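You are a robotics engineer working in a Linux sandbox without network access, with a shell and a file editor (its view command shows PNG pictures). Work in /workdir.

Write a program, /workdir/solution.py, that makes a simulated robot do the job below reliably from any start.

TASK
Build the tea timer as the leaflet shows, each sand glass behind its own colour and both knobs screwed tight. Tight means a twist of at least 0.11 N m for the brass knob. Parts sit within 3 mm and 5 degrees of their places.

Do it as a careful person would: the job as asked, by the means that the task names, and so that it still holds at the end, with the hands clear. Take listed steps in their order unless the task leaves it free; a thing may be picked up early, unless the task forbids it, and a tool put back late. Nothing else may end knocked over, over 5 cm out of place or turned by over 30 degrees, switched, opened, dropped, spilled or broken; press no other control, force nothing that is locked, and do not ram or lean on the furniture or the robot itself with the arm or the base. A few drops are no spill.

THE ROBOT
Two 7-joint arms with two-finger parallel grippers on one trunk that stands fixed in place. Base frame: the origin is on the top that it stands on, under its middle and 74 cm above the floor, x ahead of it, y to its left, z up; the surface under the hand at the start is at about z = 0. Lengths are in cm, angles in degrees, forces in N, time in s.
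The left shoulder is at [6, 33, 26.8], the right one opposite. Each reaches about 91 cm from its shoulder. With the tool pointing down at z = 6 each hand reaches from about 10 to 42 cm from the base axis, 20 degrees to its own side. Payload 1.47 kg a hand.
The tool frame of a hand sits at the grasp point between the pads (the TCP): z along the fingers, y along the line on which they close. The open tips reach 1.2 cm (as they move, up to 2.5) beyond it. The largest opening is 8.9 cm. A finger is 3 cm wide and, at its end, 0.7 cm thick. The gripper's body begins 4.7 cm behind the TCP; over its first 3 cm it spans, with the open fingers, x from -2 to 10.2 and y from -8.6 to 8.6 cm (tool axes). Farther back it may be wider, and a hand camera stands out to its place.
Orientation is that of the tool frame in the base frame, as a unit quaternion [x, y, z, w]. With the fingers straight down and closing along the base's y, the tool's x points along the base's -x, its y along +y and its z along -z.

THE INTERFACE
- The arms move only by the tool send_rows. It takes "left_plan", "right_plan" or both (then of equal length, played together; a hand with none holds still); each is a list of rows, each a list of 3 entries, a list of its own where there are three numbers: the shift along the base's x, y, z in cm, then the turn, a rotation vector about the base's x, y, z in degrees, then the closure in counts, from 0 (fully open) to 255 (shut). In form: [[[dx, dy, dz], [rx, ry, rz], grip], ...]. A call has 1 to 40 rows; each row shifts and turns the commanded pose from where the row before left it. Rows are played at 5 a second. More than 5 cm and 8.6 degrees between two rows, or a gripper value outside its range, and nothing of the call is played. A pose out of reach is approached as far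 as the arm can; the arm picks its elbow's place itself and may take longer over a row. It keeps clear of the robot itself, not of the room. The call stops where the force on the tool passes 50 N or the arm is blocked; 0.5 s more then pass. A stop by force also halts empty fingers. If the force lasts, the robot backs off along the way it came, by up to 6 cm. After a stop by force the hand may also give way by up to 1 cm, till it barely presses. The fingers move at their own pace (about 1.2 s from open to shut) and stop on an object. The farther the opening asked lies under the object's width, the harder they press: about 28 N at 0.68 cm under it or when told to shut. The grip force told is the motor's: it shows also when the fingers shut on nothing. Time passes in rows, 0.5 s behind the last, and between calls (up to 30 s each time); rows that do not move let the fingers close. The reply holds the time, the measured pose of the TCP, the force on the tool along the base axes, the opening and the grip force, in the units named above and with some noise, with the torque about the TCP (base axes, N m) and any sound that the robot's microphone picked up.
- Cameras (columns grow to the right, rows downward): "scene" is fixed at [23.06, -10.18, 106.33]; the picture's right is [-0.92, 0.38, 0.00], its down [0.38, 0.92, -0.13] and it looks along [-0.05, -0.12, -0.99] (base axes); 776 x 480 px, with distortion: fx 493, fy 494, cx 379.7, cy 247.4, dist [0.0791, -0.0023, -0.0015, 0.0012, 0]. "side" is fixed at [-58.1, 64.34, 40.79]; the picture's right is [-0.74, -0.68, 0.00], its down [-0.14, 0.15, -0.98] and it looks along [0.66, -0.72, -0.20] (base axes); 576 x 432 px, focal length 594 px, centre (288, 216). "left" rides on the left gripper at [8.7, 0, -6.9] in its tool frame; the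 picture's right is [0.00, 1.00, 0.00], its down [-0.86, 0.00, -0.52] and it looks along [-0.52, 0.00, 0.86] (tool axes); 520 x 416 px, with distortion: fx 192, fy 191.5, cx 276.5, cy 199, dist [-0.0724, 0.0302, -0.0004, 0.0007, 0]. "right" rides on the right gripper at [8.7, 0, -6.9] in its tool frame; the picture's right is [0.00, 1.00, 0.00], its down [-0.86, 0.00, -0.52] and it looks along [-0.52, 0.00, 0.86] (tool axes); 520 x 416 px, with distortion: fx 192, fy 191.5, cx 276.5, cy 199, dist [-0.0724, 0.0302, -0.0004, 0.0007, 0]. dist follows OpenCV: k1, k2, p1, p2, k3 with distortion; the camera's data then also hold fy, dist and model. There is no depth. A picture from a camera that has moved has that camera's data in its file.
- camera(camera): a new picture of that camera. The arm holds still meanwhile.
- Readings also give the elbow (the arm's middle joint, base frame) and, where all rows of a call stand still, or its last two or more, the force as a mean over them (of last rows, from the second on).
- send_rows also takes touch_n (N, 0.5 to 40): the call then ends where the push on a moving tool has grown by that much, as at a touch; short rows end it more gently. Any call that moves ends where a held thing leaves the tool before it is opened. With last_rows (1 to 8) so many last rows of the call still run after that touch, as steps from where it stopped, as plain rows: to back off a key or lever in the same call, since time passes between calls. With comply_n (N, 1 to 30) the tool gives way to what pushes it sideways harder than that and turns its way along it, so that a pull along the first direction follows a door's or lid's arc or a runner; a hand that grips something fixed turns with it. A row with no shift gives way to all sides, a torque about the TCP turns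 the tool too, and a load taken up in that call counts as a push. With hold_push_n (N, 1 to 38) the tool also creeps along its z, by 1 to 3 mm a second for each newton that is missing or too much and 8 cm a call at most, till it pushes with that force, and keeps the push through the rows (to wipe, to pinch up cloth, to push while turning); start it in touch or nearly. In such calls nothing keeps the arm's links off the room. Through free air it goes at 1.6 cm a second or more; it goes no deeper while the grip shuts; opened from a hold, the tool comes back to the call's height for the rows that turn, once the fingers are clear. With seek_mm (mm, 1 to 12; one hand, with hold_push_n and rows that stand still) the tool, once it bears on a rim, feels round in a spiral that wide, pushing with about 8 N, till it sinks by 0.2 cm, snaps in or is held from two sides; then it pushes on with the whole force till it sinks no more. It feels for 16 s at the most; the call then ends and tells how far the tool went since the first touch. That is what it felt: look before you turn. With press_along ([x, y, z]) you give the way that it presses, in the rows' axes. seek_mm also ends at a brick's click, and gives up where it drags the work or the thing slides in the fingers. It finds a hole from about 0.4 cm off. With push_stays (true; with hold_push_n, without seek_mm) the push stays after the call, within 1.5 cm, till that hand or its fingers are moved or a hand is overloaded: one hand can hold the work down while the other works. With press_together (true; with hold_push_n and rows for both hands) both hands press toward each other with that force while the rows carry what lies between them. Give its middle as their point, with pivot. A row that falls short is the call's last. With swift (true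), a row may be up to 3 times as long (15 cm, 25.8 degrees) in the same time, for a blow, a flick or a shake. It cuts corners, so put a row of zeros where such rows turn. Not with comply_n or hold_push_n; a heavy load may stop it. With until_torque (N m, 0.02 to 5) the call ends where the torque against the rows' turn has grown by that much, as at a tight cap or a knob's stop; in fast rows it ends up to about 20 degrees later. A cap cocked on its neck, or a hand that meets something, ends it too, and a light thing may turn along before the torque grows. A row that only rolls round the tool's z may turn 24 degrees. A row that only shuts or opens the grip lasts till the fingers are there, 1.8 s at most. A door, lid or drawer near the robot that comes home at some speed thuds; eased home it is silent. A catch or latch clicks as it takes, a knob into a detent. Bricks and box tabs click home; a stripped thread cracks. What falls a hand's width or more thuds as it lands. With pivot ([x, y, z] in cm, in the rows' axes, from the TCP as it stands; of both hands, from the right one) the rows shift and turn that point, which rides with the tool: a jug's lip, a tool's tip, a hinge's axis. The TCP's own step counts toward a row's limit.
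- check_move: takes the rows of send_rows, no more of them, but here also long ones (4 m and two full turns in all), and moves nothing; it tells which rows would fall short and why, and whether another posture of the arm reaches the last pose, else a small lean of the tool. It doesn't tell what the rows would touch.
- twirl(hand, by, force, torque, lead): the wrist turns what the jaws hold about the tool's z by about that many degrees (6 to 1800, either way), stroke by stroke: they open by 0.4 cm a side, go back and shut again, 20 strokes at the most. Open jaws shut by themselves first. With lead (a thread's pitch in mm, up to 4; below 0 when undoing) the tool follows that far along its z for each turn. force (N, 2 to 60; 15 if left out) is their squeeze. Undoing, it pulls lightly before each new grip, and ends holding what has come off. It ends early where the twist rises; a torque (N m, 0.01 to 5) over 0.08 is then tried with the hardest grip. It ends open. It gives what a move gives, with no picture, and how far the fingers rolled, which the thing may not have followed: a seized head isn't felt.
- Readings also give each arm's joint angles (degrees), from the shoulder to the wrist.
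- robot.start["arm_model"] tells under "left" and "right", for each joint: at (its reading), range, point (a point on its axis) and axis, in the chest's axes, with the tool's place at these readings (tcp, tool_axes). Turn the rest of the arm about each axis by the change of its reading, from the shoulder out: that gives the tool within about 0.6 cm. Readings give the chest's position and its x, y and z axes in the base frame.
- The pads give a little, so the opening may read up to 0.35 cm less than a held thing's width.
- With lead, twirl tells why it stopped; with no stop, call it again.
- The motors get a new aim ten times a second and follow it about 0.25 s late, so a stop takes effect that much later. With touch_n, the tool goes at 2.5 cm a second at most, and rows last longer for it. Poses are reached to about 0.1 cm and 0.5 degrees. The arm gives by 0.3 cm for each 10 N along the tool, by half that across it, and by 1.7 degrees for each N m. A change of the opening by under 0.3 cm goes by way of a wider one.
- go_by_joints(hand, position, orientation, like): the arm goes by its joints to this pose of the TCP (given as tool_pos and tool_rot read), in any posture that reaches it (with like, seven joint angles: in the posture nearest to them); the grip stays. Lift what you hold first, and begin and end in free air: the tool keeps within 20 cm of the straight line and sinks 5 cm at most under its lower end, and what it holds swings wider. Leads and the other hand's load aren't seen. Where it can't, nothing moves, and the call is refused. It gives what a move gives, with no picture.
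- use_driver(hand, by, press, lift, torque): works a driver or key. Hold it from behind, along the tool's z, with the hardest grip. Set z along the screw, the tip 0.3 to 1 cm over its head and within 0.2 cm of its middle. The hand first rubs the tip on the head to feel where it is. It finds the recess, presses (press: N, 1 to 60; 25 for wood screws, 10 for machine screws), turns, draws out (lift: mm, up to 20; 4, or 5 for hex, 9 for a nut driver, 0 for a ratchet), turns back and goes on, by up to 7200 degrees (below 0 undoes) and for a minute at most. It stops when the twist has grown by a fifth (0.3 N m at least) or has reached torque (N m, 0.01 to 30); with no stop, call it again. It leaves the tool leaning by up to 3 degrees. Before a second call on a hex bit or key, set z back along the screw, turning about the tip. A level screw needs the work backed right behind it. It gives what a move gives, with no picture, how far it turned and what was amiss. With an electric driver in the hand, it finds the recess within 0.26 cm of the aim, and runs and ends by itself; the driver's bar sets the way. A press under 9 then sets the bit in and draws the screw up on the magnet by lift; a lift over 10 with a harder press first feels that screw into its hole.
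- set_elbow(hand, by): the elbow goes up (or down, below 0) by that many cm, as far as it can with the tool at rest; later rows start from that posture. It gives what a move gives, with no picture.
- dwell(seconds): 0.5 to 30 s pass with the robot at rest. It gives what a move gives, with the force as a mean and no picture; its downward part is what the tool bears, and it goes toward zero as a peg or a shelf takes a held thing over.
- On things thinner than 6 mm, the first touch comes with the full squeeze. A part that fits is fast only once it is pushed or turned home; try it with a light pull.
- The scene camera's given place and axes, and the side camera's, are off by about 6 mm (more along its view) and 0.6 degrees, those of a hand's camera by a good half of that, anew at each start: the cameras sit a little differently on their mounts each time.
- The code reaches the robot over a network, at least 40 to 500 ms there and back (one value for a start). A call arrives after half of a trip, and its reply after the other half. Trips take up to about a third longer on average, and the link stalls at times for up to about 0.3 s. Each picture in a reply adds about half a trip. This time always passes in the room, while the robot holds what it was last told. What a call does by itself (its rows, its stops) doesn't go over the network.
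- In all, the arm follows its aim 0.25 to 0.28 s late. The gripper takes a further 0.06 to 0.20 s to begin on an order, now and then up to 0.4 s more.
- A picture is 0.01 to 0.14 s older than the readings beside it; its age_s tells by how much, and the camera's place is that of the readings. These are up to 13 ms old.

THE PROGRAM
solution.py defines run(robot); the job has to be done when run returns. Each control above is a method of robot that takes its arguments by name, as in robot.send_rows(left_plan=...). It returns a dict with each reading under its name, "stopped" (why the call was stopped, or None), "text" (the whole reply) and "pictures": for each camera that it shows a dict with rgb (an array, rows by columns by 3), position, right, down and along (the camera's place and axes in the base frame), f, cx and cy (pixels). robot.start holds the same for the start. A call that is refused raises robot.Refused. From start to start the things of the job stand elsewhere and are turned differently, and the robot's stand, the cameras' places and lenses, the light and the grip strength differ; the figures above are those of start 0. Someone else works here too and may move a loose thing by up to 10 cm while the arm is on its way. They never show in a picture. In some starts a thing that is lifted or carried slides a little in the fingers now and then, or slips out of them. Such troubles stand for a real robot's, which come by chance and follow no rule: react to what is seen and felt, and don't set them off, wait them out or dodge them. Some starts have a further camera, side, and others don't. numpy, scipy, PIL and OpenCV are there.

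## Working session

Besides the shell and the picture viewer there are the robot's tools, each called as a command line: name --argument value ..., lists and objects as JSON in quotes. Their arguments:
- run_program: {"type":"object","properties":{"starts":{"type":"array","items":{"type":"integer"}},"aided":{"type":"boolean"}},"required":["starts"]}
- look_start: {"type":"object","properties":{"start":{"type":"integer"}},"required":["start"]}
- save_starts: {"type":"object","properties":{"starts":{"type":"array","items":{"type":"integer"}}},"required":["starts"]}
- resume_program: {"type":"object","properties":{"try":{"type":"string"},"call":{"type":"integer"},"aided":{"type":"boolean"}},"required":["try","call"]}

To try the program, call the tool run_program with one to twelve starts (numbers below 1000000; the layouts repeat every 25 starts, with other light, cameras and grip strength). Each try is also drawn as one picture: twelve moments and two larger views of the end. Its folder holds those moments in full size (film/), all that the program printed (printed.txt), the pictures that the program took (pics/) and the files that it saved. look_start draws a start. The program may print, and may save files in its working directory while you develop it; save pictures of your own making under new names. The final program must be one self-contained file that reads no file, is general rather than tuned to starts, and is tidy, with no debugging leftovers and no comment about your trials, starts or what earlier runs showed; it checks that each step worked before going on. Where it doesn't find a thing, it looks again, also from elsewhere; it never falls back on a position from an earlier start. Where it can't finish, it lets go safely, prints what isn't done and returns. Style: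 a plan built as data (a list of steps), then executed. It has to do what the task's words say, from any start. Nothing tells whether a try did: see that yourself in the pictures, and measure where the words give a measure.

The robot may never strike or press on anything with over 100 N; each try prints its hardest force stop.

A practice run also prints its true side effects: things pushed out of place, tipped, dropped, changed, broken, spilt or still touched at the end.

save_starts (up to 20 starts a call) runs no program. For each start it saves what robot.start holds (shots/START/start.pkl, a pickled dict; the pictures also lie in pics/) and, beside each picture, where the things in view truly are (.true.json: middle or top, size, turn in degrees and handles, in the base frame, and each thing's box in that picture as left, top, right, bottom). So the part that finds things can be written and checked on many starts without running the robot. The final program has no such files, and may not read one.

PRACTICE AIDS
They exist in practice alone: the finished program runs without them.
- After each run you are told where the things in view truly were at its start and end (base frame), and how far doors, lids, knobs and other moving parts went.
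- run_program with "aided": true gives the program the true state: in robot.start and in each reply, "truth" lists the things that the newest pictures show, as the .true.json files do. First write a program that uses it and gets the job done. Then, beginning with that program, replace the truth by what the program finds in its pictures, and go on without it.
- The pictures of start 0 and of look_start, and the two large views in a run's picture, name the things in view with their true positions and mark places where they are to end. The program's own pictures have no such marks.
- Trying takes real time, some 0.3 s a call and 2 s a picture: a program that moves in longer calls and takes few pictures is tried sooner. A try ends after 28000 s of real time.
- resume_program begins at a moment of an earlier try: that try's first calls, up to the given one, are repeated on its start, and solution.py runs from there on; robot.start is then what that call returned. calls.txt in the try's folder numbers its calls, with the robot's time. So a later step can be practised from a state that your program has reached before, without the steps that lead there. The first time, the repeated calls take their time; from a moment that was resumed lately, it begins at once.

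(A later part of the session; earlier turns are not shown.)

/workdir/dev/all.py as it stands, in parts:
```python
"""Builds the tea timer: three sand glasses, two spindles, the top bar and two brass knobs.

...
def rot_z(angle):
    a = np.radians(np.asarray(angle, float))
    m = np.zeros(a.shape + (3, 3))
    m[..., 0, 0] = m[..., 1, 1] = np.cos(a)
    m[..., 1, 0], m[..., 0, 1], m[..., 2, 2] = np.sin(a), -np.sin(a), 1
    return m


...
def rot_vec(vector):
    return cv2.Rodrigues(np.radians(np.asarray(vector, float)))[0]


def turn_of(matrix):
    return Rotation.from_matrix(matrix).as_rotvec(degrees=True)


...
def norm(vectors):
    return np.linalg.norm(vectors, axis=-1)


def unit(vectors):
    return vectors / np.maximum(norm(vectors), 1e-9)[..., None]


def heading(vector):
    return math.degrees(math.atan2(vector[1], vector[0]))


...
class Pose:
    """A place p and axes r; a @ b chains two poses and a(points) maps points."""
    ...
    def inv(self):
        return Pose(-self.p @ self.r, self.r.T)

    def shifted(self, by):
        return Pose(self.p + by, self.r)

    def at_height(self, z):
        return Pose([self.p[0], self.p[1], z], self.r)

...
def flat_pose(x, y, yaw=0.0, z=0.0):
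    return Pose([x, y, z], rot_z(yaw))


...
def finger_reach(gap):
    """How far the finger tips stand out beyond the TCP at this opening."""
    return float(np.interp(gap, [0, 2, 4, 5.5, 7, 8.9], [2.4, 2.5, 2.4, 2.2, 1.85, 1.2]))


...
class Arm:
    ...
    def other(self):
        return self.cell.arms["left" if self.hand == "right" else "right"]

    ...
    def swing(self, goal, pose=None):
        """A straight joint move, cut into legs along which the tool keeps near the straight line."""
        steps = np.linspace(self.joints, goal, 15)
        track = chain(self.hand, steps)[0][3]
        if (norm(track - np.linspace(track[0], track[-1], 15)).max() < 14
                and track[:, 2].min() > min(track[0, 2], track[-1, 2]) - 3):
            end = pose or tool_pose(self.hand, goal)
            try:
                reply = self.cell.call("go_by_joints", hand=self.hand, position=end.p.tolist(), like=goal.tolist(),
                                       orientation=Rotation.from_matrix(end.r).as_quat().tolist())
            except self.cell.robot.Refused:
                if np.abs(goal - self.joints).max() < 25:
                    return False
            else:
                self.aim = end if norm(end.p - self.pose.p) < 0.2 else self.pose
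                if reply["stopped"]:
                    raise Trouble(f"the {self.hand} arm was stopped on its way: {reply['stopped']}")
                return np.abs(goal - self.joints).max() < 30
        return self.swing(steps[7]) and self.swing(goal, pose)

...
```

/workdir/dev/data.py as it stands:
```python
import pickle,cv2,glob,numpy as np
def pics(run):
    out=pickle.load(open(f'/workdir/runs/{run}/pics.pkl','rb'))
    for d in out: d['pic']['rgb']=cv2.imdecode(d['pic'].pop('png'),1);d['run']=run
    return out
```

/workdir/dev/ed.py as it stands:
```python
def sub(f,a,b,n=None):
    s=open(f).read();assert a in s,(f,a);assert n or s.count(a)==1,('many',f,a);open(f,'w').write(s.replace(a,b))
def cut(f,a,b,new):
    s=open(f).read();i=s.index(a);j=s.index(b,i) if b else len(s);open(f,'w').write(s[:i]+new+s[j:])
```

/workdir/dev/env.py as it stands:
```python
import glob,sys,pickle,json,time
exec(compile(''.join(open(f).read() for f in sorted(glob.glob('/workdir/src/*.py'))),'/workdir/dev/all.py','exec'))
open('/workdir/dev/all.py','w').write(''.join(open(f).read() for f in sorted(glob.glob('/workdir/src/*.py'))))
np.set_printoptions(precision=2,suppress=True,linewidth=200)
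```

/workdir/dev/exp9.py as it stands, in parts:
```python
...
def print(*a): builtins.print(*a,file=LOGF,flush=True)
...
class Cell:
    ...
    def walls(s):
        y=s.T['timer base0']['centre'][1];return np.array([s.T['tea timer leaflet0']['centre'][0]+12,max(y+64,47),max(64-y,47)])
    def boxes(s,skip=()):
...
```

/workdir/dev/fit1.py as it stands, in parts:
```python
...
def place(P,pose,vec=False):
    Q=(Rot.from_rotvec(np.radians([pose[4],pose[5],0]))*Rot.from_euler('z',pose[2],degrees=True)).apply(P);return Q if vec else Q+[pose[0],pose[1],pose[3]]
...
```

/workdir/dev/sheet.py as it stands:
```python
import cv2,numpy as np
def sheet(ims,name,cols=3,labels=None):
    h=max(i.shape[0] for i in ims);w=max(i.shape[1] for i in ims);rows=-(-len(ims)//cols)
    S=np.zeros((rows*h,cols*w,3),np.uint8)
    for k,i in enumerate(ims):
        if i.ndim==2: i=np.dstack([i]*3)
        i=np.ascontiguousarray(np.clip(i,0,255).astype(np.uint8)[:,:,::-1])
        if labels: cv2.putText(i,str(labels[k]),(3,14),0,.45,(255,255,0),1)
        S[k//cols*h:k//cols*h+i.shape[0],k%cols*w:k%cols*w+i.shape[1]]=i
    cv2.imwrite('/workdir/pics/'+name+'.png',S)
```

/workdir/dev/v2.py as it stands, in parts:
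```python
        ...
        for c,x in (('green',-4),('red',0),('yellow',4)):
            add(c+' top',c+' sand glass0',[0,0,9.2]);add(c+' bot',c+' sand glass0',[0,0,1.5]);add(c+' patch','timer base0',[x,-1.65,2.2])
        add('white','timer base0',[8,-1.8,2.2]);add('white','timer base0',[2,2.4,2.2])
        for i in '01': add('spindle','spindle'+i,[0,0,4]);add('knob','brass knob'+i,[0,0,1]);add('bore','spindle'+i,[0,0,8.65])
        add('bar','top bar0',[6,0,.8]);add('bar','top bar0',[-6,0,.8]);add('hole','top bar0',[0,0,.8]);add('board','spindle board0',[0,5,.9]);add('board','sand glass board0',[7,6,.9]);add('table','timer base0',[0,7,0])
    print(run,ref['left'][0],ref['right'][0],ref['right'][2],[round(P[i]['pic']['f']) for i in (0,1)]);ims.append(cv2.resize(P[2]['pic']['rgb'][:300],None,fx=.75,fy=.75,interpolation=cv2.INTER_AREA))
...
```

View /workdir/pics/a.png

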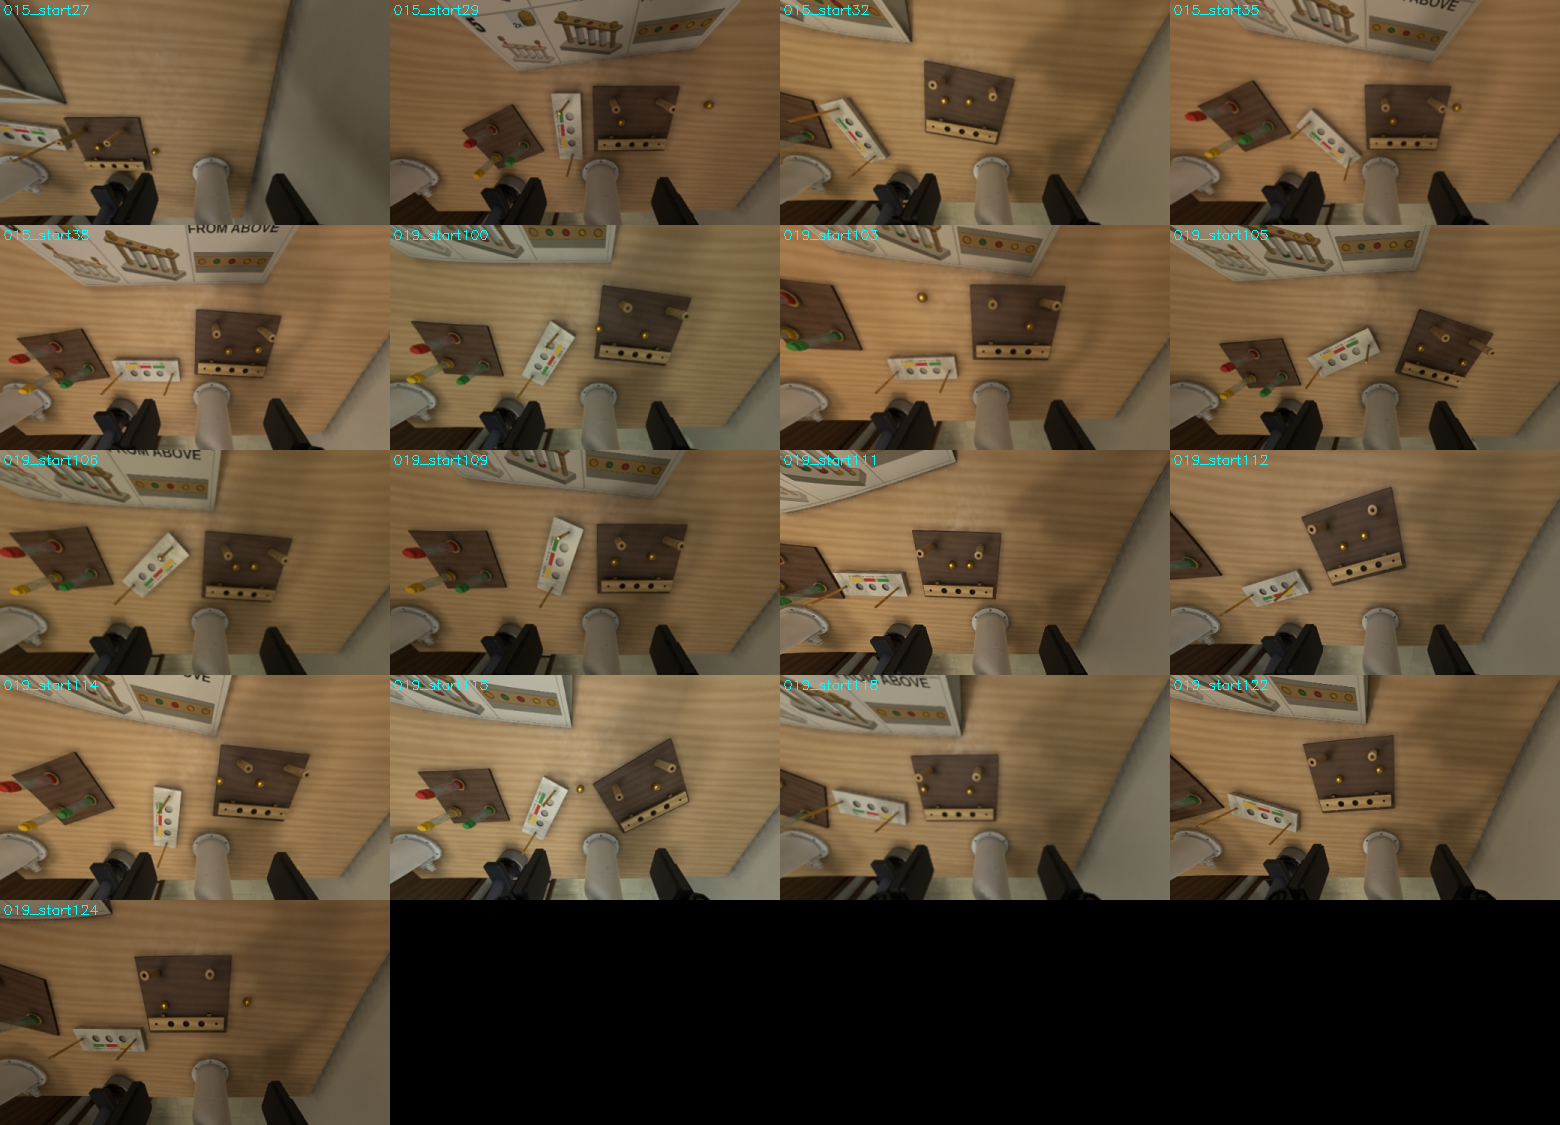

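```bash
cd /workdir && cat > src/40_shapes.py <<'E'
# ---------------------------------------------------------------------------- what the things look like

class Round:
    """A turned solid about an upright axis; its profile lists radius and height from foot to top."""

    def __init__(self, profile, x=0.0, y=0.0):
        self.at = np.array([x, y, 0])
        self.corners = np.array([(0, profile[0][1]), *profile, (0, profile[-1][1])], float)

    def holds(self, points):
        radius = np.interp(points[..., 2], self.corners[1:-1, 1], self.corners[1:-1, 0], 0, 0)
        return norm((points - self.at)[..., :2]) < radius - 0.03

    def edges(self, eye):
        """Points and directions of the rims and flanks that show from the eye's place."""
        seen = np.array([norm((eye - self.at)[:2]), eye[2]])
        normals = unit(np.diff(self.corners, axis=0)[:, ::-1] * [1, -1])
        found = []
        for i, (radius, z) in enumerate(self.corners[1:-1]):
            points, along = ring(0, 0, z, radius)
            sight = np.column_stack([seen[0] * points[:, 0] / radius - radius, seen[1] - points[:, 2]])
            below, above = normals[i:i + 2] @ sight.T > 0
            shows = (below != above) | (below & above & (normals[i] @ normals[i + 1] < 0.5))
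            found.append((points[shows], along[shows]))
        for low, high, normal in zip(self.corners, self.corners[1:], normals):
            reach = low @ normal - normal[1] * seen[1]
            if abs(reach) < normal[0] * seen[0]:
                for side in (1, -1):
                    turn = rot_z(side * math.degrees(math.acos(reach / (normal[0] * seen[0]))))
                    found.append(stroke(turn @ [low[0], 0, low[1]], turn @ [high[0], 0, high[1]]))
        points, along = join(found)
        turn = rot_z(heading(eye - self.at))
        return points @ turn.T + self.at, along @ turn.T


class Slab:
    """A block, of which the edges of the top face and the lines drawn on it count."""

    def __init__(self, length, width, top, lines=()):
        self.half, self.lines = np.array([length, width, top]) / 2, list(lines)

    def holds(self, points):
        return (np.abs(points - self.half * Z) < self.half - 0.02).all(-1)

    def edges(self, eye):
        points, along = oblong(0, 0, 2 * self.half[2], *self.half[:2])
        side_shows = (unit(eye - points) * np.cross(along, Z)).sum(1)
        distinct = (side_shows < 0.03) | (side_shows > 0.3)
        return join([(points[distinct], along[distinct])] + self.lines)


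def stroke(start, end):
    count = max(1, round(norm(end - start) / 0.35))
    return start + np.outer((np.arange(count) + 0.5) / count, end - start), np.tile(unit(end - start), (count, 1))


def ring(x, y, z, radius):
    turns = rot_z(np.linspace(0, 360, 12 + 4 * round(4 * radius), endpoint=False))
    return radius * turns[:, :, 0] + [x, y, z], turns[:, :, 1]


def oblong(x, y, z, half_x, half_y):
    corners = np.array([[-1, -1, 0], [1, -1, 0], [1, 1, 0], [-1, 1, 0]]) * [half_x, half_y, 0] + [x, y, z]
    return join([stroke(corners[i - 1], corners[i]) for i in range(4)])


def join(lines):
    return np.vstack([points for points, _ in lines]), np.vstack([along for _, along in lines])


class Shape:
    """Solids, each at a pose, and marks: (stuff, weight, points) where that stuff shows or, below 0, doesn't."""

    def __init__(self, solids, marks=(), poses=None):
        self.solids, self.poses = solids, poses or [Pose()] * len(solids)
        self.marks = [(stuff, weight, np.array(points, float)) for stuff, weight, points in marks]

    def plus(self, other, pose):
        return Shape(self.solids + other.solids, self.marks, self.poses + [pose @ at for at in other.poses])

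    def hides(self, points, eye):
        rays = points[:, None] + unit(eye - points)[:, None] * np.linspace(0.3, 4.2, 28)[:, None] ** 2
        return np.any([solid.holds(at.inv()(rays)).any(1) for solid, at in zip(self.solids, self.poses)], 0)

    def outline(self, eye):
        lines = [solid.edges(at.inv()(eye)) for solid, at in zip(self.solids, self.poses)]
        points, along = join([(at(points), along @ at.r.T) for (points, along), at in zip(lines, self.poses)])
        shows = ~self.hides(points, eye)
        return points[shows], along[shows]


def spots(xs, ys, zs):
    return [(x, y, z) for x in xs for y in ys for z in zs]


BOARD_TOP, BASE_TOP, SOCKET_FLOOR, ROD_TOP, ROW_Y = 0.9, 2.2, 1.4, 12.6, 0.6
GLASS_LENGTH, SPINDLE_LENGTH, BAR_THICKNESS, KNOB_HEIGHT = 10.25, 8.65, 0.8, 1.9
SOCKET_X = {"green": -4, "red": 0, "yellow": 4}
ROD_X = (-8, 8)
LEAFLET_LEAN = Pose(r=rot_vec([63, 0, 0]))

BASE = Shape(
    [Slab(19.6, 7.2, BASE_TOP, [ring(x, ROW_Y, BASE_TOP, 1.115) for x in SOCKET_X.values()]
          + [oblong(x, -1.65, BASE_TOP, 1.75, 0.5) for x in SOCKET_X.values()])]
    + [Round([(0.25, BASE_TOP), (0.25, ROD_TOP)], x, ROW_Y) for x in ROD_X],
    [(colour, 0.2, spots([x - 1, x, x + 1], [-1.65], [BASE_TOP])) for colour, x in SOCKET_X.items()]
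    + [("white", 0.4, spots([-9, -6.5, 6.5, 9], [-2.6, 0, 2.6], [BASE_TOP])),
       ("white", -0.3, spots([-8, 8], [-5.5, 5.5], [BASE_TOP]))])
GLASSES = {colour: Shape(
    [Round([(1.03, 0), (1.03, 9.4), (0.77, 9.4), (0.77, GLASS_LENGTH)])],
    [(colour, 1, spots([-0.5, 0.5], [-0.5, 0.5], [8.7]) + [(0, 0, 10)]),
     (colour, -0.5, spots([-1.7, 1.7], [-1.7, 1.7], [8.7]))]) for colour in SOCKET_X}
SPINDLE = Shape(
    [Round([(0.82, 0), (0.82, SPINDLE_LENGTH), (0.35, SPINDLE_LENGTH), (0.35, SPINDLE_LENGTH + 0.001)])],
    [("hole", 0.5, [(0, 0, SPINDLE_LENGTH)]), ("beech", 0.5, spots([0], [0], [1, 3, 5])),
     ("hole", -0.5, spots([-0.45, 0.45], [-0.45, 0.45], [SPINDLE_LENGTH]))])
BAR = Shape(
    [Slab(19.6, 3.4, BAR_THICKNESS, [ring(x, 0, BAR_THICKNESS, 0.9) for x in SOCKET_X.values()]
          + [ring(x, 0, BAR_THICKNESS, 0.37) for x in ROD_X])],
    [("hole", 0.6, spots([-8, -4, 0, 4, 8], [0], [BAR_THICKNESS])),
     ("wood", 0.4, spots([-9, -6, -2, 2, 6, 9], [-1, 1], [BAR_THICKNESS])),
     ("hole", -0.6, spots([-6, -2, 2, 6], [0], [BAR_THICKNESS]))])
KNOB = Shape(
    [Round([(1.02, 0), (1.02, 1.35), (0.85, 1.6), (0.6, 1.8), (0.25, KNOB_HEIGHT)])],
    [("yellow", 1, spots([-0.5, 0.5], [-0.5, 0.5], [0.9])),
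     ("yellow", -1, spots([-1.4, 1.4], [-1.4, 1.4], [0.9]) + [(0, 2, 0.9), (0, -2, 0.9), (2, 0, 0.9), (-2, 0, 0.9)])])
BOARDS = [Shape([Slab(length, width, BOARD_TOP)],
                [("board", 1, oblong(0, 0, BOARD_TOP, length / 2 - 0.7, width / 2 - 0.7)[0][::8]),
                 ("board", -1, oblong(0, 0, BOARD_TOP, length / 2 + 1, width / 2 + 1)[0][::8])])
          for length, width in ((22, 19), (19, 16))]


E
cat > src/50_vision.py <<'E'
# ---------------------------------------------------------------------------- seeing

def ramp(values, low, high):
    return np.clip((values - low) / (high - low), 0, 1)


def sample(image, pixels, how=cv2.INTER_LINEAR):
    grid = pixels.astype(np.float32).reshape(-1, pixels.shape[-2], 2)
    return cv2.remap(image, grid, None, how).reshape(pixels.shape[:-1] + image.shape[2:])


def nudged(pose, change):
    """A pose shifted and turned about its own origin, by six numbers along the base's axes."""
    return Pose(pose.p + change[:3], rot_vec(change[3:]) @ pose.r)


class Lens:
    """What has been learned of one hand's camera: how it sits on its mount, and how it shows the table."""

    def __init__(self):
        self.mount, self.table, self.calibrated = Pose(), None, False


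class View:
    """One picture from a hand's camera."""

    def __init__(self, picture, lens, tool, gap):
        self.lens, self.tool = lens, tool
        self.image = picture["rgb"].astype(np.float32)
        axes = np.column_stack([picture[name] for name in ("right", "down", "along")])
        self.given = Pose(picture["position"], Rotation.from_matrix(axes).as_matrix())
        self.focal = np.array([picture["f"], picture.get("fy", picture["f"])])
        self.centre = np.array([picture["cx"], picture["cy"]])
        self.distortion = picture.get("dist", np.zeros(5))
        self.free = np.ones(self.image.shape[:2], np.float32)
        for corners in self.own_hand(gap):
            cv2.fillConvexPoly(self.free, cv2.convexHull(self.project(tool(corners)).round().astype(np.int32)), 0)
        if lens.table is None:
            pixels = self.project(np.array(spots(range(10, 35), range(-45, 45), [0])))
            lens.table = np.median(sample(self.image, pixels)[sample(self.free, pixels) > 0.99], 0)
        self.stuff, self.grain = self.sort_colours(), self.edge_field()

    @staticmethod
    def own_hand(gap):
        """Corners of blocks that cover what the camera sees of its own gripper."""
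        half, tip = gap / 2, finger_reach(gap) + 0.2
        pad = spots([-1.6, 1.6], [half - 0.05, half + 1], [tip]) + spots([-1.6, 1.6], [half - 0.05, half + 1.5], [-2])
        link = spots([-1.4, 1.4], [half + 0.3, half + 2.3], [tip - 4]) + spots([-1, 1.6], [half + 2, 9], [-4.7])
        body = [spots([1.3, 4.5], [y, y + 2], [-4.6]) for y in range(-5, 5, 2)]
        return [np.array(part) * [1, side, 1] for part in (pad, link) for side in (1, -1)] + body

    @property
    def eye(self):
        return self.given @ self.lens.mount

    def project(self, points, eye=None):
        local = (eye or self.eye).inv()(points)
        depth = np.maximum(local[..., 2], 0.3 * norm(local))
        x, y = local[..., 0] / depth, local[..., 1] / depth
        k1, k2, p1, p2, k3 = self.distortion
        r = x * x + y * y
        grow = 1 + r * (k1 + r * (k2 + r * k3)) + 99 * (local[..., 2] < 0)
        return np.stack([x * grow + 2 * p1 * x * y + p2 * (r + 2 * x * x),
                         y * grow + p1 * (r + 2 * y * y) + 2 * p2 * x * y], -1) * self.focal + self.centre

    def sort_colours(self):
        """For each kind of stuff, how much each pixel looks like it, judged against the table's wood."""
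        log = np.log((cv2.GaussianBlur(self.image, (0, 0), 0.6) + 6) / (self.lens.table + 6))
        light, red, warm = log[..., 1], log[..., 0] - log[..., 1], log[..., 1] - log[..., 2]
        dip = cv2.morphologyEx(log[..., 0], cv2.MORPH_BLACKHAT, cv2.getStructuringElement(cv2.MORPH_ELLIPSE, (21, 21)))
        plain = ramp(np.abs(red - 0.04), 0.3, 0.15)
        return {"green": ramp(red, -0.3, -0.55), "red": ramp(red, 0.25, 0.55),
                "yellow": plain * ramp(warm, 0.28, 0.55),
                "beech": plain * ramp(warm, 0.04, 0.14) * ramp(warm, 0.55, 0.4),
                "wood": plain * ramp(warm, -0.1, -0.03) * ramp(warm, 0.55, 0.4),
                "white": ramp(np.abs(red + 0.17), 0.1, 0.05) * ramp(warm, -0.1, -0.17) * ramp(light, -0.8, -0.5),
                "board": ramp(np.abs(red - 0.04), 0.14, 0.08) * ramp(warm, 0.02, -0.05) * ramp(light, -0.15, -0.35),
                "hole": ramp(dip, 0.15, 0.6)}

    def edge_field(self):
        """The direction of the edge at each pixel as a doubled angle, as long as the edge is distinct."""
        log = np.log(self.image + 12)
        log = cv2.GaussianBlur(2 * log - log.mean(-1, keepdims=True), (0, 0), 0.8)
        down, right = np.gradient(log, axis=(0, 1))
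        tensor = np.stack([right * right - down * down, 2 * right * down, right * right + down * down], -1).mean(2)
        tensor = cv2.GaussianBlur(tensor, (0, 0), 0.7)
        return tensor[..., :2] / (tensor[..., 2:] + 0.04 ** 2) * self.free[..., None]

    def outline(self, shape, pose):
        """The shape's edge points that this picture shows, their pixels, and the edges' normals there."""
        points, along = shape.outline(pose.inv()(self.eye.p))
        pixels = self.project(pose(points))
        normals = unit(self.project(pose(points + 0.01 * along)) - pixels)[:, ::-1] * [1, -1]
        shows = sample(self.free, pixels[:, None] + normals[:, None] * [[-2], [2]]).min(1) > 0.99
        return points[shows], pixels[shows], normals[shows]

    def edges_near(self, pixels, normals, reach):
        """Where the clearest edge lies along each normal, and how distinct it is."""
        steps = np.arange(-reach - 1, reach + 1.1, 0.25)
        lines = pixels[:, None] + normals[:, None] * steps[:, None]
        sideways = 0.6 * normals[:, None, ::-1] * [1, -1]
        colours = np.mean([sample(self.image, lines + k * sideways, cv2.INTER_CUBIC) for k in (-1, 0, 1)], 0)
        slope, steps = norm(colours[:, 6:] - colours[:, :-6]), steps[4:-4]
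        before, here, after = slope[:, :-2], slope[:, 1:-1], slope[:, 2:]
        peaks = here * ((here >= before) & (here > after))
        best = np.arange(len(pixels)), np.argmax(peaks * np.exp(-0.5 * (steps / reach) ** 2), 1)
        offset = steps[best[1]] + 0.125 * ((before - after) / np.minimum(before - 2 * here + after, -1e-3))[best]
        distinct = ramp(peaks[best] / (norm(colours.mean(1)) + 60), 0.03, 0.12)
        return pixels + normals * np.clip(offset, -reach, reach)[:, None], distinct

    def weight(self, points):
        return np.minimum((30 / norm(points - self.eye.p)) ** 2, 1)


def likeness(shape, pose, views, shifts=np.zeros((1, 3))):
    """How well the pictures show the shape at a pose moved by each of the shifts: by edges, and by colours."""
    sums, counts = np.zeros((1 + len(shape.marks), len(shifts))), np.full(1 + len(shape.marks), 1e-3)
    for view in views:
        points, _, normals = view.outline(shape, pose)
        if len(points) < 8:
            continue
        doubled = np.column_stack([normals[:, 0] ** 2 - normals[:, 1] ** 2, 2 * normals.prod(1)])
        seen = [(sample(view.grain, view.project(pose(points) + shifts[:, None])) * doubled).sum(-1)]
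        for stuff, _, marks in shape.marks:
            shows = sample(view.free, view.project(pose(marks))) > 0.99
            seen.append(sample(view.stuff[stuff], view.project(pose(marks) + shifts[:, None]))[:, shows])
        sums += view.weight(pose.p) * np.array([values.sum(1) for values in seen])
        counts += view.weight(pose.p) * np.array([values.shape[1] for values in seen])
    means = sums / counts[:, None]
    return means[0], np.array([weight for _, weight, _ in shape.marks]) @ means[1:]


def settle(shape, pose, views, reach, turns=(0,)):
    """The pose nearby, on the same level, at which the pictures show the shape best, and how well."""
    steps = np.linspace(-reach, reach, 9)
    shifts, found = np.array(spots(steps, steps, [0])), []
    for turn in turns:
        turned = Pose(pose.p, rot_z(turn) @ pose.r)
        scores = np.mean(likeness(shape, turned, views, shifts), 0)
        found.append((scores.max(), turned.shifted(shifts[scores.argmax()])))
    return max(found, key=lambda entry: entry[0])


def fit(shape, pose, views, spread, start=None, reaches=(3, 2, 1.5, 1.5), mount_spread=np.zeros(6)):
    """Draws the shape's outline onto the pictures' edges.

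    Each row of spread is a change that the pose may well be off by. With a mount_spread, the camera's
    place on its mount is fitted too.
    """
    spread = np.diag(spread) if np.ndim(spread) == 1 else np.array(spread)
    spread, lens = spread[spread.any(1)], views[0].lens
    mount, mount_spread, count = lens.mount, np.diag(mount_spread)[np.nonzero(mount_spread)], len(spread)
    values = np.zeros(count + len(mount_spread))
    if start:
        values[:count] = np.r_[start.p - pose.p, turn_of(start.r @ pose.r.T)] @ np.linalg.pinv(spread)

    def apply(trial):
        lens.mount = nudged(mount, trial[count:] @ mount_spread)
        return nudged(pose, trial[:count] @ spread)

    def misses(trial):
        at = apply(trial)
        return np.concatenate([((view.project(at(points)) - edges) * normals).sum(1)
                               for view, points, normals, edges, _ in matches])

    for reach in reaches:
        outlines = [(view, *view.outline(shape, apply(values))) for view in views]
        matches = [(view, points, normals, *view.edges_near(pixels, normals, reach))
                   for view, points, pixels, normals in outlines if len(points)]
        if not matches:
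            break
        distinct, miss = np.concatenate([match[4] for match in matches]), misses(values)
        slopes = np.column_stack([misses(values + step) - miss for step in 1e-3 * np.eye(len(values))]) / 1e-3
        change = 0 * values
        for _ in range(6):
            weighted = slopes.T * distinct / (1 + ((miss + slopes @ change) / (0.3 * reach)) ** 2)
            change = -np.linalg.solve(weighted @ slopes + np.eye(len(values)), weighted @ miss + values)
        values = values + change
    return apply(values)


class Search:
    """Looks for things all over a patch of the table, in some pictures."""
    STEP = 0.3

    def __init__(self, views, low, high):
        self.views, self.layers = views, {}
        self.grid = np.stack(np.meshgrid(*(np.arange(a, b, self.STEP) for a, b in zip(low[:2], high[:2])), [0.0],
                                         indexing="ij"), -1)[:, :, 0]

    def layer(self, stuff, z):
        """How much each place at one height looks like some stuff, over all pictures."""
        if (stuff, z) not in self.layers:
            total, weights = 0, 0.1
            for view in self.views:
                pixels = view.project(self.grid + z * Z)
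                weight = sample(view.free, pixels) * view.weight(self.grid + z * Z)
                total, weights = total + weight * sample(view.stuff[stuff], pixels), weights + weight
            self.layers[stuff, z] = (total / weights).astype(np.float32)
        return self.layers[stuff, z]

    def guesses(self, shape, rests, count):
        """The poses, each one of the rests moved along the table, at which the shape's colours fit best."""
        best, which = np.full(self.grid.shape[:2], -9, np.float32), np.zeros(self.grid.shape[:2], int)
        for i, rest in enumerate(rests):
            score = np.zeros_like(best)
            for stuff, weight, marks in shape.marks:
                for x, y, z in rest(marks):
                    shift = np.array([[1, 0, -y / self.STEP], [0, 1, -x / self.STEP]])
                    score += weight / len(marks) * cv2.warpAffine(self.layer(stuff, round(z / 0.3) * 0.3), shift,
                                                                  best.shape[::-1])
            which[score > best] = i
            best = np.maximum(best, score)
        peaks = np.argwhere(best >= np.maximum(cv2.dilate(best, np.ones((9, 9))), 0.15))
        peaks = sorted(map(tuple, peaks), key=lambda peak: -best[peak])[:count]
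        return [rests[which[peak]].shifted(self.grid[peak]) for peak in peaks]

    def find(self, shape, rests, turn_step=360, count=6):
        """Scores and poses of what may be this shape, the likeliest first."""
        found = []
        for rest in rests:
            turned = [flat_pose(0, 0, yaw) @ rest for yaw in range(0, 360, turn_step)]
            turns = np.linspace(-0.6, 0.6, 5) * turn_step if turn_step < 360 else [0]
            found += [settle(shape, guess, self.views, 0.6, turns) for guess in self.guesses(shape, turned, count)]
        apart = []
        for score, pose in sorted(found, key=lambda entry: -entry[0]):
            if all(norm(pose.p - other.p) > 2 for _, other in apart):
                apart.append((score, pose))
        return apart


E
cat > dev/vd.py <<'E'
exec(open('/workdir/dev/env.py').read())
sys.path.insert(0,'/workdir/dev')
from data import pics
from sheet import sheet
import os
RUNS=sorted(os.path.basename(os.path.dirname(f)) for f in glob.glob('/workdir/runs/01[59]*/pics.pkl'))
def views(run,want=lambda d:True):
    L={'left':Lens(),'right':Lens()};out=[]
    for d in pics(run):
        if d['tag']!='rest' and not want(d): continue
        v=View(d['pic'],L[d['hand']],Pose(*d['tool']),d['gap']);v.d=d;v.tag=d['tag'];v.hand=d['hand'];v.T=d.get('truth');out.append(v)
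    return out
def tp(t): return flat_pose(*t['centre'][:2],t['yaw'],t['foot_top_z'][0])
def draw(v,items,crop=None,k=4,gain=1,half=40):
    im=(v.image*gain).clip(0,255).astype(np.uint8);o=np.zeros(2)
    if crop is not None:
        o=np.round(v.project(crop))-half;im=cv2.warpAffine(im,np.array([[1,0,-o[0]],[0,1,-o[1]]]),(2*half,2*half))
    im=cv2.resize(im,None,fx=k,fy=k,interpolation=cv2.INTER_CUBIC)
    for (s,p),c in zip(items,[(0,255,255),(255,0,255),(0,0,255)]*9):
        for u in v.outline(s,p)[1]: cv2.circle(im,tuple(np.round((u-o+.5)*k-.5).astype(int).tolist()),1 if k>2 else 0,c,-1)
    return im
E
cat > dev/v3.py <<'E'
exec(open('/workdir/dev/vd.py').read())
for run in RUNS:
    t0=time.time();V=views(run,lambda d:d['tag']=='survey');T=V[-1].T;S=Search(V,[0,-75],[62,75]);o=run[9:]
    for name,shape,rests,ts,n in [('timer base',BASE,[Pose()],6,1),('top bar',BAR,[Pose([0,0,2.1])],4,1),('spindle',SPINDLE,[Pose([0,0,.9])],360,2),('brass knob',KNOB,[Pose(),Pose([0,0,.9])],360,2)]+[(c+' sand glass',GLASSES[c],[Pose([0,0,.9])],360,1) for c in GLASSES]+[('spindle board',BOARDS[0],[Pose()],4,1),('sand glass board',BOARDS[1],[Pose()],4,1)]:
        F=S.find(shape,rests,ts);tr=[tp(t) for t in T.values() if t['name']==name]
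        e=[min(norm(p.p-t.p) for t in tr) for s,p in F]
        o+=' |%s '%name[:3]+' '.join('%.2f%s'%(s,'(%.1f)'%d if d<1.5 else '') for (s,p),d in list(zip(F,e))[:n+1]).replace('0.','.')
    print(o,round(time.time()-t0))
V=views(RUNS[5]);I=[2,9,10,21,30,34]
sheet([V[i].image*(.5+.5*V[i].free[...,None])+[0,0,90]*(1-V[i].free[...,None]) for i in I],'a',3)
E
python dev/v3.py
```

```text
27 |tim .70(.9) .22 |top .72(.9) .64 |spi .71(.7) .70(.7) .28 |bra .78(.7) .59(.6) .48 |gre .64(.5) .12 |red .69(.4) .12 |yel .66(.4) .17 |spi .61(1.0) .53 |san .62(.6) .50 6
29 |tim .79(.5) .28 |top .86(.4) .72 |spi .83(.4) .76(.5) .44 |bra .91(.4) .87(.6) .35 |gre .67(.4) .14 |red .69(.5) .18 |yel .65(.4) .33 |spi .66(.4) .53 |san .77(.4) .52 6
32 |tim .56(.8) .23 |top .77(.7) .65 |spi .64(.5) .64(.4) .50 |bra .75(.6) .75(.5) .31 |gre .53(.9) .18 |red .55(1.3) .15 |yel .44(1.2) .31 |spi .64(.7) .48 |san .50 .43 6
35 |tim .67(.4) .24 |top .78(.5) .67 |spi .64(.4) .62(.4) .39 |bra .81(.4) .69(.4) .26 |gre .64(.3) |red .66(.1) |yel .59(.2) .27 |spi .61(.6) .47 |san .69(.3) .48 6
38 |tim .78(.5) .25 |top .78(.5) .68 |spi .70(.3) .63(.4) .42 |bra .78(.4) .77(.4) .41 |gre .69(.4) .11 |red .70(.6) |yel .64(.5) .31 |spi .64(.5) .53 |san .77(.7) .55 6
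100 |tim .73(.4) .30 |top .77(.4) .67 |spi .67(.2) .63(.3) .45 |bra .82(.5) .79(1.0) .41 |gre .65(.3) .16 |red .68(.2) .14 |yel .65(.2) .23 |spi .63(.5) .47 |san .72(.4) .53 6
103 |tim .75(.4) .26 |top .83(.6) .68 |spi .71(.5) .65(.6) .44 |bra .87(.6) .82(.6) .38 |gre .69(.2) .10 |red .74(.3) .09 |yel .71(.3) .23 |spi .61(.4) .52 |san .70(.4) .50 6
105 |tim .81(.2) .28 |top .86(.3) .71 |spi .84(.3) .74(.3) .44 |bra .85(.3) .81(.4) .41 |gre .66(.3) .19 |red .70(.2) .13 |yel .61(.3) .31 |spi .70(.4) .55 |san .80(.2) .55 6
106 |tim .77(.1) .27 |top .81(.1) .67 |spi .76(.1) .64(.0) .41 |bra .83(.2) .81(.0) .28 |gre .65(.2) .09 |red .62(.1) .07 |yel .62(.3) .32 |spi .67(.1) .52 |san .74(.4) .53 6
109 |tim .84(.1) .28 |top .85(.2) .69 |spi .78(.1) .74(.1) .44 |bra .87(.2) .86(.1) .29 |gre .72(.2) .16 |red .72(.1) .13 |yel .69(.1) .27 |spi .69(.1) .53 |san .76(.3) .54 6
111 |tim .85(.1) .25 |top .89(.3) .73 |spi .85(.2) .80(.3) .36 |bra .85(.3) .83(.3) .77 |gre .72(.3) .17 |red .76(.2) .24 |yel .71(.3) .27 |spi .68(.2) .50 |san .67(.2) .42 6
112 |tim .78(.3) .19 |top .89(.2) .71 |spi .85(.3) .81(.3) .41 |bra .88(.2) .85(.2) .38 |gre .74(.2) .09 |red .77(.2) .13 |yel .71(.3) .22 |spi .79(.3) .52 |san .78(.3) .63 6
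114 |tim .73(.2) .26 |top .84(.4) .68 |spi .76(.4) .62(.4) .42 |bra .81(.4) .80(.3) .29 |gre .72(.3) .09 |red .68(.2) .10 |yel .68(.1) .27 |spi .60(.3) .55 |san .84(.4) .51 6
115 |tim .61(.1) .26 |top .69(.3) .58 |spi .63(.2) .58(.3) .44 |bra .82(.9) .66(.1) .32 |gre .60(.2) .18 |red .68(.3) |yel .59(.3) .20 |spi .61(.2) .48 |san .65(.0) .50 6
118 |tim .69(.6) .25 |top .77(.6) .67 |spi .65(.5) .64(.4) .37 |bra .78(1.0) .78(.5) .36 |gre .64(.4) .15 |red .70(.2) .10 |yel .67(.3) .20 |spi .61(.5) .46 |san .66(.4) .45 6
122 |tim .71(.9) .26 |top .75(.8) .65 |spi .60(.4) .59(.4) .37 |bra .82(1.0) .80(1.0) .33 |gre .72(.6) .13 |red .73(.7) .17 |yel .62(.5) .21 |spi .62(.8) .45 |san .63(1.1) .51 6
124 |tim .70(.5) .26 |top .79(.3) .64 |spi .62(.4) .61(.1) .44 |bra .88(.9) .74(.2) .33 |gre .65(.1) .17 |red .71(.2) .18 |yel .65(.2) .24 |spi .68(.1) .52 |san .68(.3) .48 6
```

View /workdir/pics/a.png

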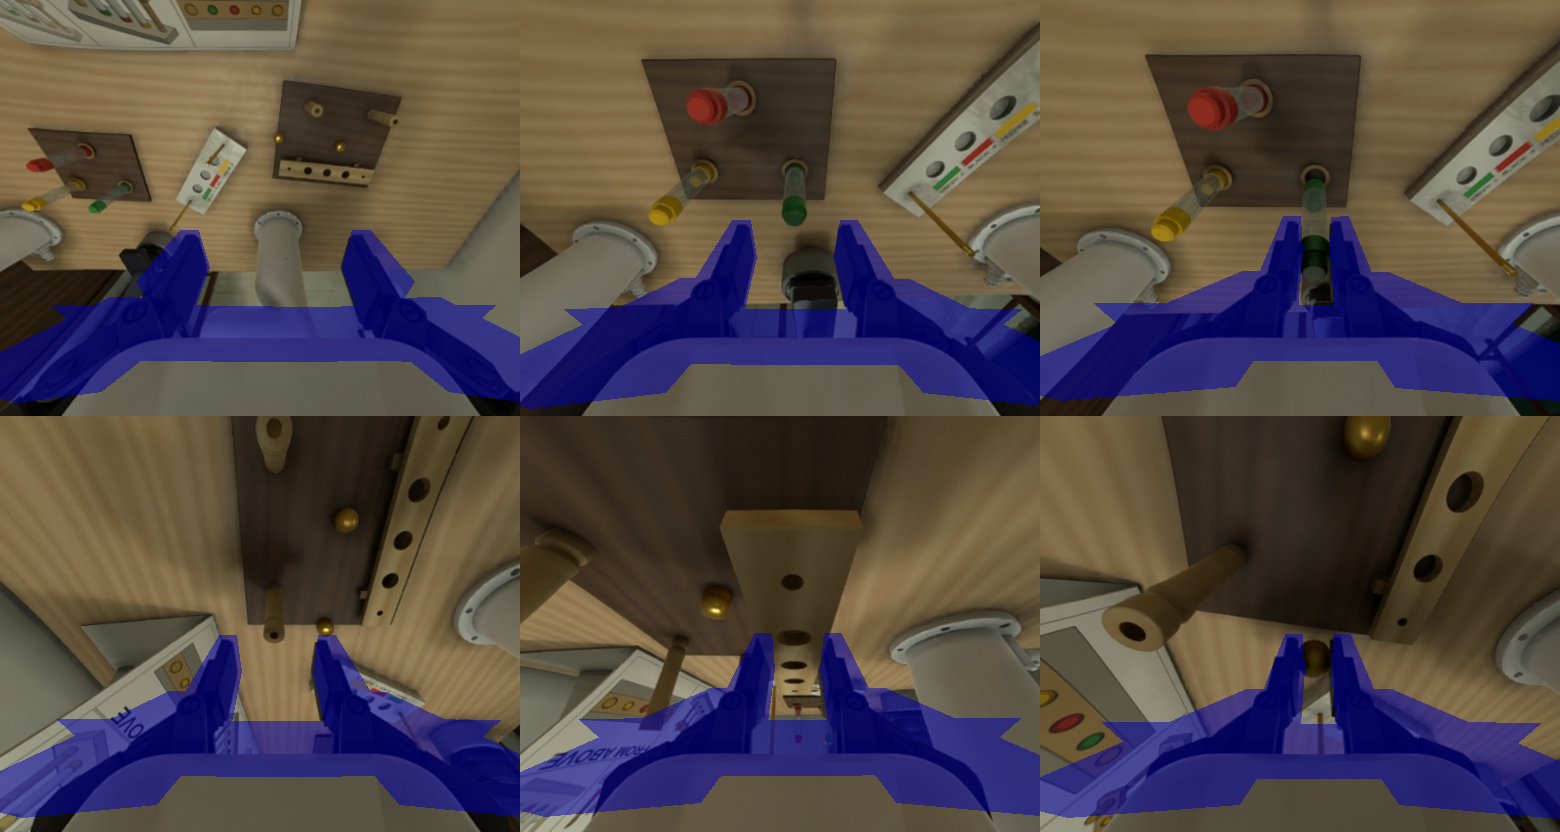

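```bash
cd /workdir && python - <<'E'
import sys;sys.path.insert(0,'dev')
from ed import *
f='src/50_vision.py'
cut(f,'''        link = spots([-1.4''','''    @property
    def eye''','''        link = spots([-1.2, 1.5], [half + 0.3, half + 2], [tip - 3.9]) + spots([-1, 0.7], [half + 1, half + 6], [-4.7])
        return [np.array(part) * [1, side, 1] for part in (pad, link) for side in (1, -1)]

''')
sub(f,'''        if lens.table is None:''','''        self.free[int(self.project(tool([3, 0, -4.7]))[1]):] = 0
        if lens.table is None:''')
sub(f,'''own_hand(gap):
        """Corners of blocks that cover what the camera sees of its own gripper."""''','''fingers(gap):
        """Corners of blocks round the fingers, in the tool's frame."""''')
sub(f,'self.own_hand(','self.fingers(')
f='src/40_shapes.py'
sub(f,'LEAFLET_LEAN = Pose(r=rot_vec([63, 0, 0]))','PAGE = Pose(r=rot_vec([63, 0, 0]))')
cut(f,'''    [("hole", 0.6, spots([-8''','KNOB =','''    [("hole", 0.6, spots([-8, -4.5, -3.5, -0.5, 0.5, 3.5, 4.5, 8], [0], [BAR_THICKNESS])),
     ("wood", 0.4, spots([-9, -6, -2, 2, 6, 9], [-1, 1], [BAR_THICKNESS])),
     ("hole", -0.8, spots([-8.8, -7.2, -6, -2, 2, 6, 7.2, 8.8], [0], [BAR_THICKNESS]))])
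''')
sub(f,'''(19, 16))]
''','''(19, 16))]
LEAFLET = Shape(
    [Slab(42, 29.7, 0)],
    [("white", 1, PAGE(spots(range(-20, 21, 5), [1, 3], [0]))),
     ("white", -0.7, spots(range(-20, 21, 5), [-1.5], [0]) + spots([-23, 23], [0.5, 2], [0]))],
    [PAGE @ Pose([0, 14.85, 0])])
''')
E
cat > dev/v4.py <<'E'
exec(open('/workdir/dev/vd.py').read())
import collections
E=collections.defaultdict(list)
FREE=[1,1,.3,.3,.3,5]
for run in RUNS:
    V=views(run);S=Search(V[:5],[0,-75],[62,75]);T=V[4].T;t=tp(T['tea timer leaflet0'])@Pose([0,-9.65,0])
    F=S.find(LEAFLET,[Pose()],3);o='%s leaf %.2f %s %.1f next %.2f'%(run[9:],F[0][0],(F[0][1].p-t.p)[:2],F[0][1].yaw-t.yaw,F[1][0])
    B=S.find(BASE,[Pose()],6)[0][1];B=fit(BASE,B,V[2:5],FREE);tb=tp(T['timer base0'])
    for h in('left','right'):
        C=[v for v in V if v.tag=='cal' and v.hand==h]
        if not C: continue
        b=fit(BASE,B.at_height(0),C,FREE,reaches=(8,6,4,3,2,1.5,1.5),mount_spread=np.array([.3,.3,.4,.4,.4,.4]))
        m=C[0].lens.mount;o+=' %s %s %s base %s tilt %.2f q %.2f'%(h[0],m.p,turn_of(m.r),b.p-tb.p,b.tilt,likeness(BASE,b,C)[0][0])
    print(o)
    for i,v in enumerate(V):
        k=v.tag.rsplit(' ',1)[0]
        if v.tag.endswith('hover'):
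            W=[u for u in V[i-1:i+1] if u.tag.startswith(k) and not u.tag.endswith('lost')];t=tp(v.T[k])
            sh=GLASSES[k.split()[0]] if 'glass' in k else SPINDLE if 'spin' in k else BAR if 'bar' in k else KNOB
            p=settle(sh,t.shifted([.3,-.2,0]),W,.6)[1];p=fit(sh,p,W,[1,1,.2,0,0,5*('bar' in k)])
            E[k[:5]].append(np.r_[(p.p-t.p)@v.tool.r,likeness(sh,p,W)[0],likeness(sh,p,W)[1]])
        if v.tag.endswith('ins'):
            t=tp(v.T['timer base0']);p=settle(BASE,t,[v],.6)[1];p=fit(BASE,p,[v],FREE)
            E['base '+k[:3]].append(np.r_[(p.p-t.p),likeness(BASE,p,[v])[0],p.tilt])
for k,e in E.items(): print('%-9s'%k,len(e),np.median(e,0),np.std(e,0),np.min(e,0),np.max(e,0))
E
time python dev/v4.py
```

```text
27 leaf 0.75 [ 0.75 -0.3 ] -0.0 next 0.56 l [ 0.12  0.06 -0.25] [ 0.09 -0.17 -0.14] base [ 0.04  0.1  -0.18] tilt 0.32 q 0.82
29 leaf 0.79 [-0.45 -0.04] -0.0 next 0.42 r [-0.05 -0.13 -0.27] [ 0.12 -0.01  0.02] base [-0.18 -0.12 -0.04] tilt 0.08 q 0.80
32 leaf 0.85 [ 0.21 -0.74] -0.1 next 0.66 l [ 0.43 -0.4  -0.72] [-0.27  0.08 -0.12] base [-0.03  0.07 -0.1 ] tilt 0.08 q 0.81 r [-0.32 -0.19 -0.49] [-0.79 -0.21 -0.04] base [ 0.07 -0.05 -0.14] tilt 0.05 q 0.81
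35 leaf 0.71 [0.21 0.36] -0.1 next 0.59 r [ 0.13  0.13 -0.31] [-0.23  0.06 -0.02] base [ 0.1   0.   -0.21] tilt 0.14 q 0.79
38 leaf 0.75 [ 0.2  -0.25] -0.0 next 0.58 r [-0.34 -0.1  -0.38] [-0.68 -0.    0.12] base [ 0.05  0.   -0.11] tilt 0.13 q 0.81
100 leaf 0.85 [-0.05  0.1 ] -0.0 next 0.66 r [ 0.14 -0.3  -0.59] [-0.57  0.3   0.12] base [ 0.04 -0.1  -0.14] tilt 0.03 q 0.79
103 leaf 0.78 [ 0.68 -0.23] 1.0 next 0.61 r [-0.08 -0.03  0.25] [-0.83  0.13  0.02] base [-0.06 -0.13  0.14] tilt 0.18 q 0.81
105 leaf 0.84 [0.14 0.41] -0.9 next 0.66 r [ 0.12 -0.03 -0.06] [-0.24  0.04 -0.01] base [-0.17  0.02 -0.03] tilt 0.23 q 0.81
106 leaf 0.82 [0.29 0.14] -0.9 next 0.66 r [ 0.14 -0.11  0.03] [-0.53 -0.01 -0.06] base [-0.08 -0.    0.07] tilt 0.21 q 0.80
109 leaf 0.85 [ 0.01 -0.04] -0.1 next 0.67 r [ 0.17  0.05 -0.  ] [-0.12 -0.25 -0.2 ] base [-0.07  0.04 -0.04] tilt 0.05 q 0.81
111 leaf 0.86 [0.25 0.47] -0.1 next 0.74 l [ 0.53 -0.24 -0.01] [-0.04 -0.23 -0.28] base [ 0.08 -0.09  0.09] tilt 0.05 q 0.80 r [0.16 0.05 0.  ] [-0.2   0.   -0.05] base [ 0.02  0.09 -0.03] tilt 0.18 q 0.82
112 leaf 0.58 [-27.85 -63.2 ] 269.1 next 0.37 r [ 0.24  0.04 -0.12] [-0.28 -0.15 -0.16] base [ 0.06 -0.09 -0.07] tilt 0.07 q 0.81
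114 leaf 0.85 [ 0.4  -0.28] -0.8 next 0.63 r [-0.31  0.03  0.27] [-0.15  0.02  0.11] base [-0.05  0.06  0.1 ] tilt 0.21 q 0.81
115 leaf 0.86 [-0.25  0.14] 0.0 next 0.65 r [-0.24 -0.19 -0.75] [-0.34  0.09  0.13] base [ 0.08  0.11 -0.28] tilt 0.33 q 0.83
118 leaf 0.81 [ 0.39 -0.11] 0.9 next 0.65 l [ 0.05 -0.2  -0.08] [-0.48  0.11  0.03] base [ 0.07 -0.02  0.07] tilt 0.08 q 0.82 r [ 0.17  0.18 -0.19] [-0.58  0.04 -0.06] base [-0.1  -0.01 -0.19] tilt 0.06 q 0.80
122 leaf 0.90 [ 0.46 -0.24] -0.1 next 0.69 r [ 0.01  0.17 -0.5 ] [-0.36  0.09  0.05] base [ 0.3  -0.27 -0.33] tilt 0.30 q 0.82
124 leaf 0.87 [0.15 0.46] -0.0 next 0.58 r [ 0.07 -0.27  0.21] [-0.25  0.11  0.08] base [-0.08 -0.16  0.24] tilt 0.09 q 0.83
green     16 [ 0.02 -0.    0.16  0.68  1.  ] [0.06 0.08 0.13 0.04 0.01] [-0.07 -0.11 -0.09  0.6   0.94] [0.15 0.18 0.4  0.75 1.  ]
base gre  16 [-0.   -0.   -0.    0.75  0.18] [0.09 0.1  0.13 0.07 0.09] [-0.18 -0.18 -0.24  0.62  0.02] [0.11 0.18 0.26 0.82 0.36]
red s     16 [ 0.02 -0.01  0.09  0.67  1.  ] [0.08 0.09 0.14 0.05 0.  ] [-0.11 -0.15 -0.12  0.55  1.  ] [0.17 0.13 0.34 0.75 1.  ]
base red  16 [ 0.   -0.01  0.01  0.76  0.18] [0.08 0.09 0.13 0.03 0.14] [-0.18 -0.2  -0.25  0.67  0.03] [0.12 0.13 0.26 0.77 0.45]
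yello     16 [ 0.07 -0.01  0.09  0.61  1.  ] [0.07 0.09 0.12 0.06 0.02] [-0.05 -0.13 -0.15  0.53  0.94] [0.21 0.14 0.36 0.76 1.  ]
base yel  16 [ 0.01 -0.01 -0.    0.77  0.17] [0.09 0.09 0.15 0.07 0.12] [-0.16 -0.17 -0.26  0.63  0.02] [0.13 0.15 0.29 0.85 0.45]
spind     32 [ 0.01 -0.01  0.06  0.73  0.97] [0.08 0.07 0.12 0.03 0.04] [-0.14 -0.13 -0.18  0.66  0.85] [0.18 0.17 0.34 0.81 1.  ]
base spi  32 [-0.01  0.   -0.05  0.78  0.18] [0.09 0.09 0.14 0.08 0.1 ] [-0.22 -0.19 -0.36  0.46  0.03] [0.13 0.14 0.18 0.84 0.37]
brass     32 [ 0.03  0.01 -0.04  0.84  0.95] [0.08 0.07 0.12 0.08 0.09] [-0.12 -0.12 -0.26  0.56  0.6 ] [0.15 0.16 0.22 0.89 1.  ]
base bra  29 [-0.01  0.03 -0.01  0.8   0.2 ] [0.09 0.08 0.13 0.09 0.11] [-0.16 -0.14 -0.25  0.54  0.07] [0.19 0.16 0.36 0.84 0.51]
top b     15 [ 0.04 -0.02  0.01  0.78  0.97] [0.06 0.08 0.09 0.02 0.02] [-0.08 -0.1  -0.11  0.76  0.92] [0.12 0.16 0.2  0.83 1.  ]
base top  15 [-0.04 -0.04 -0.09  0.14  0.15] [0.17 0.09 0.13 0.1  0.1 ] [-0.45 -0.13 -0.27  0.05  0.02] [0.28 0.16 0.22 0.41 0.41]
real	1m14.820s
user	1m29.649s
sys	0m4.228s
```

```bash
cd /workdir && cat >> dev/vd.py <<'E'
FREE=[1,1,.3,.3,.3,5]
def calibrated(run):
    V=views(run);B=tp(V[4].T['timer base0'])
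    for h in('left','right'):
        C=[v for v in V if v.tag=='cal' and v.hand==h]
        if C: C[0].b=fit(BASE,B,C,FREE,reaches=(8,6,4,3,2,1.5,1.5),mount_spread=np.array([.3,.3,.4,.4,.4,.4]))
    return V
def shp(k): return GLASSES[k.split()[0]] if 'glass' in k else SPINDLE if 'spin' in k else BAR if 'bar' in k else KNOB
E
cat > dev/v5.py <<'E'
exec(open('/workdir/dev/vd.py').read())
ims=[];lab=[]
for run in (RUNS[5],RUNS[10]):
    V=calibrated(run)
    v=V[5];ims.append(draw(v,[],v.tool([1,4.8,0]),5,2,30));lab.append('finger')
    for i,v in enumerate(V):
        k=v.tag.rsplit(' ',1)[0]
        if v.tag.endswith('hover') and k in('red sand glass0','yellow sand glass0','spindle0','brass knob1'):
            W=V[i-1:i+1];t=tp(v.T[k]);sh=shp(k);p=fit(sh,t,W,[1,1,.2,0,0,0]);u=V[i+1]
            q=p.shifted(3*Z)
            ims.append(draw(u,[(sh,q)],q([0,0,1 if 'knob' in k else 6.5]),*((5,2,30) if 'knob' in k else (5,2,62)))[:,(0 if 'knob' in k else 160):][:,:300]);lab.append(k)
sheet(ims,'a',5,lab)
E
time python dev/v5.py
```

```text
real	0m4.549s
user	0m3.970s
sys	0m0.748s
```

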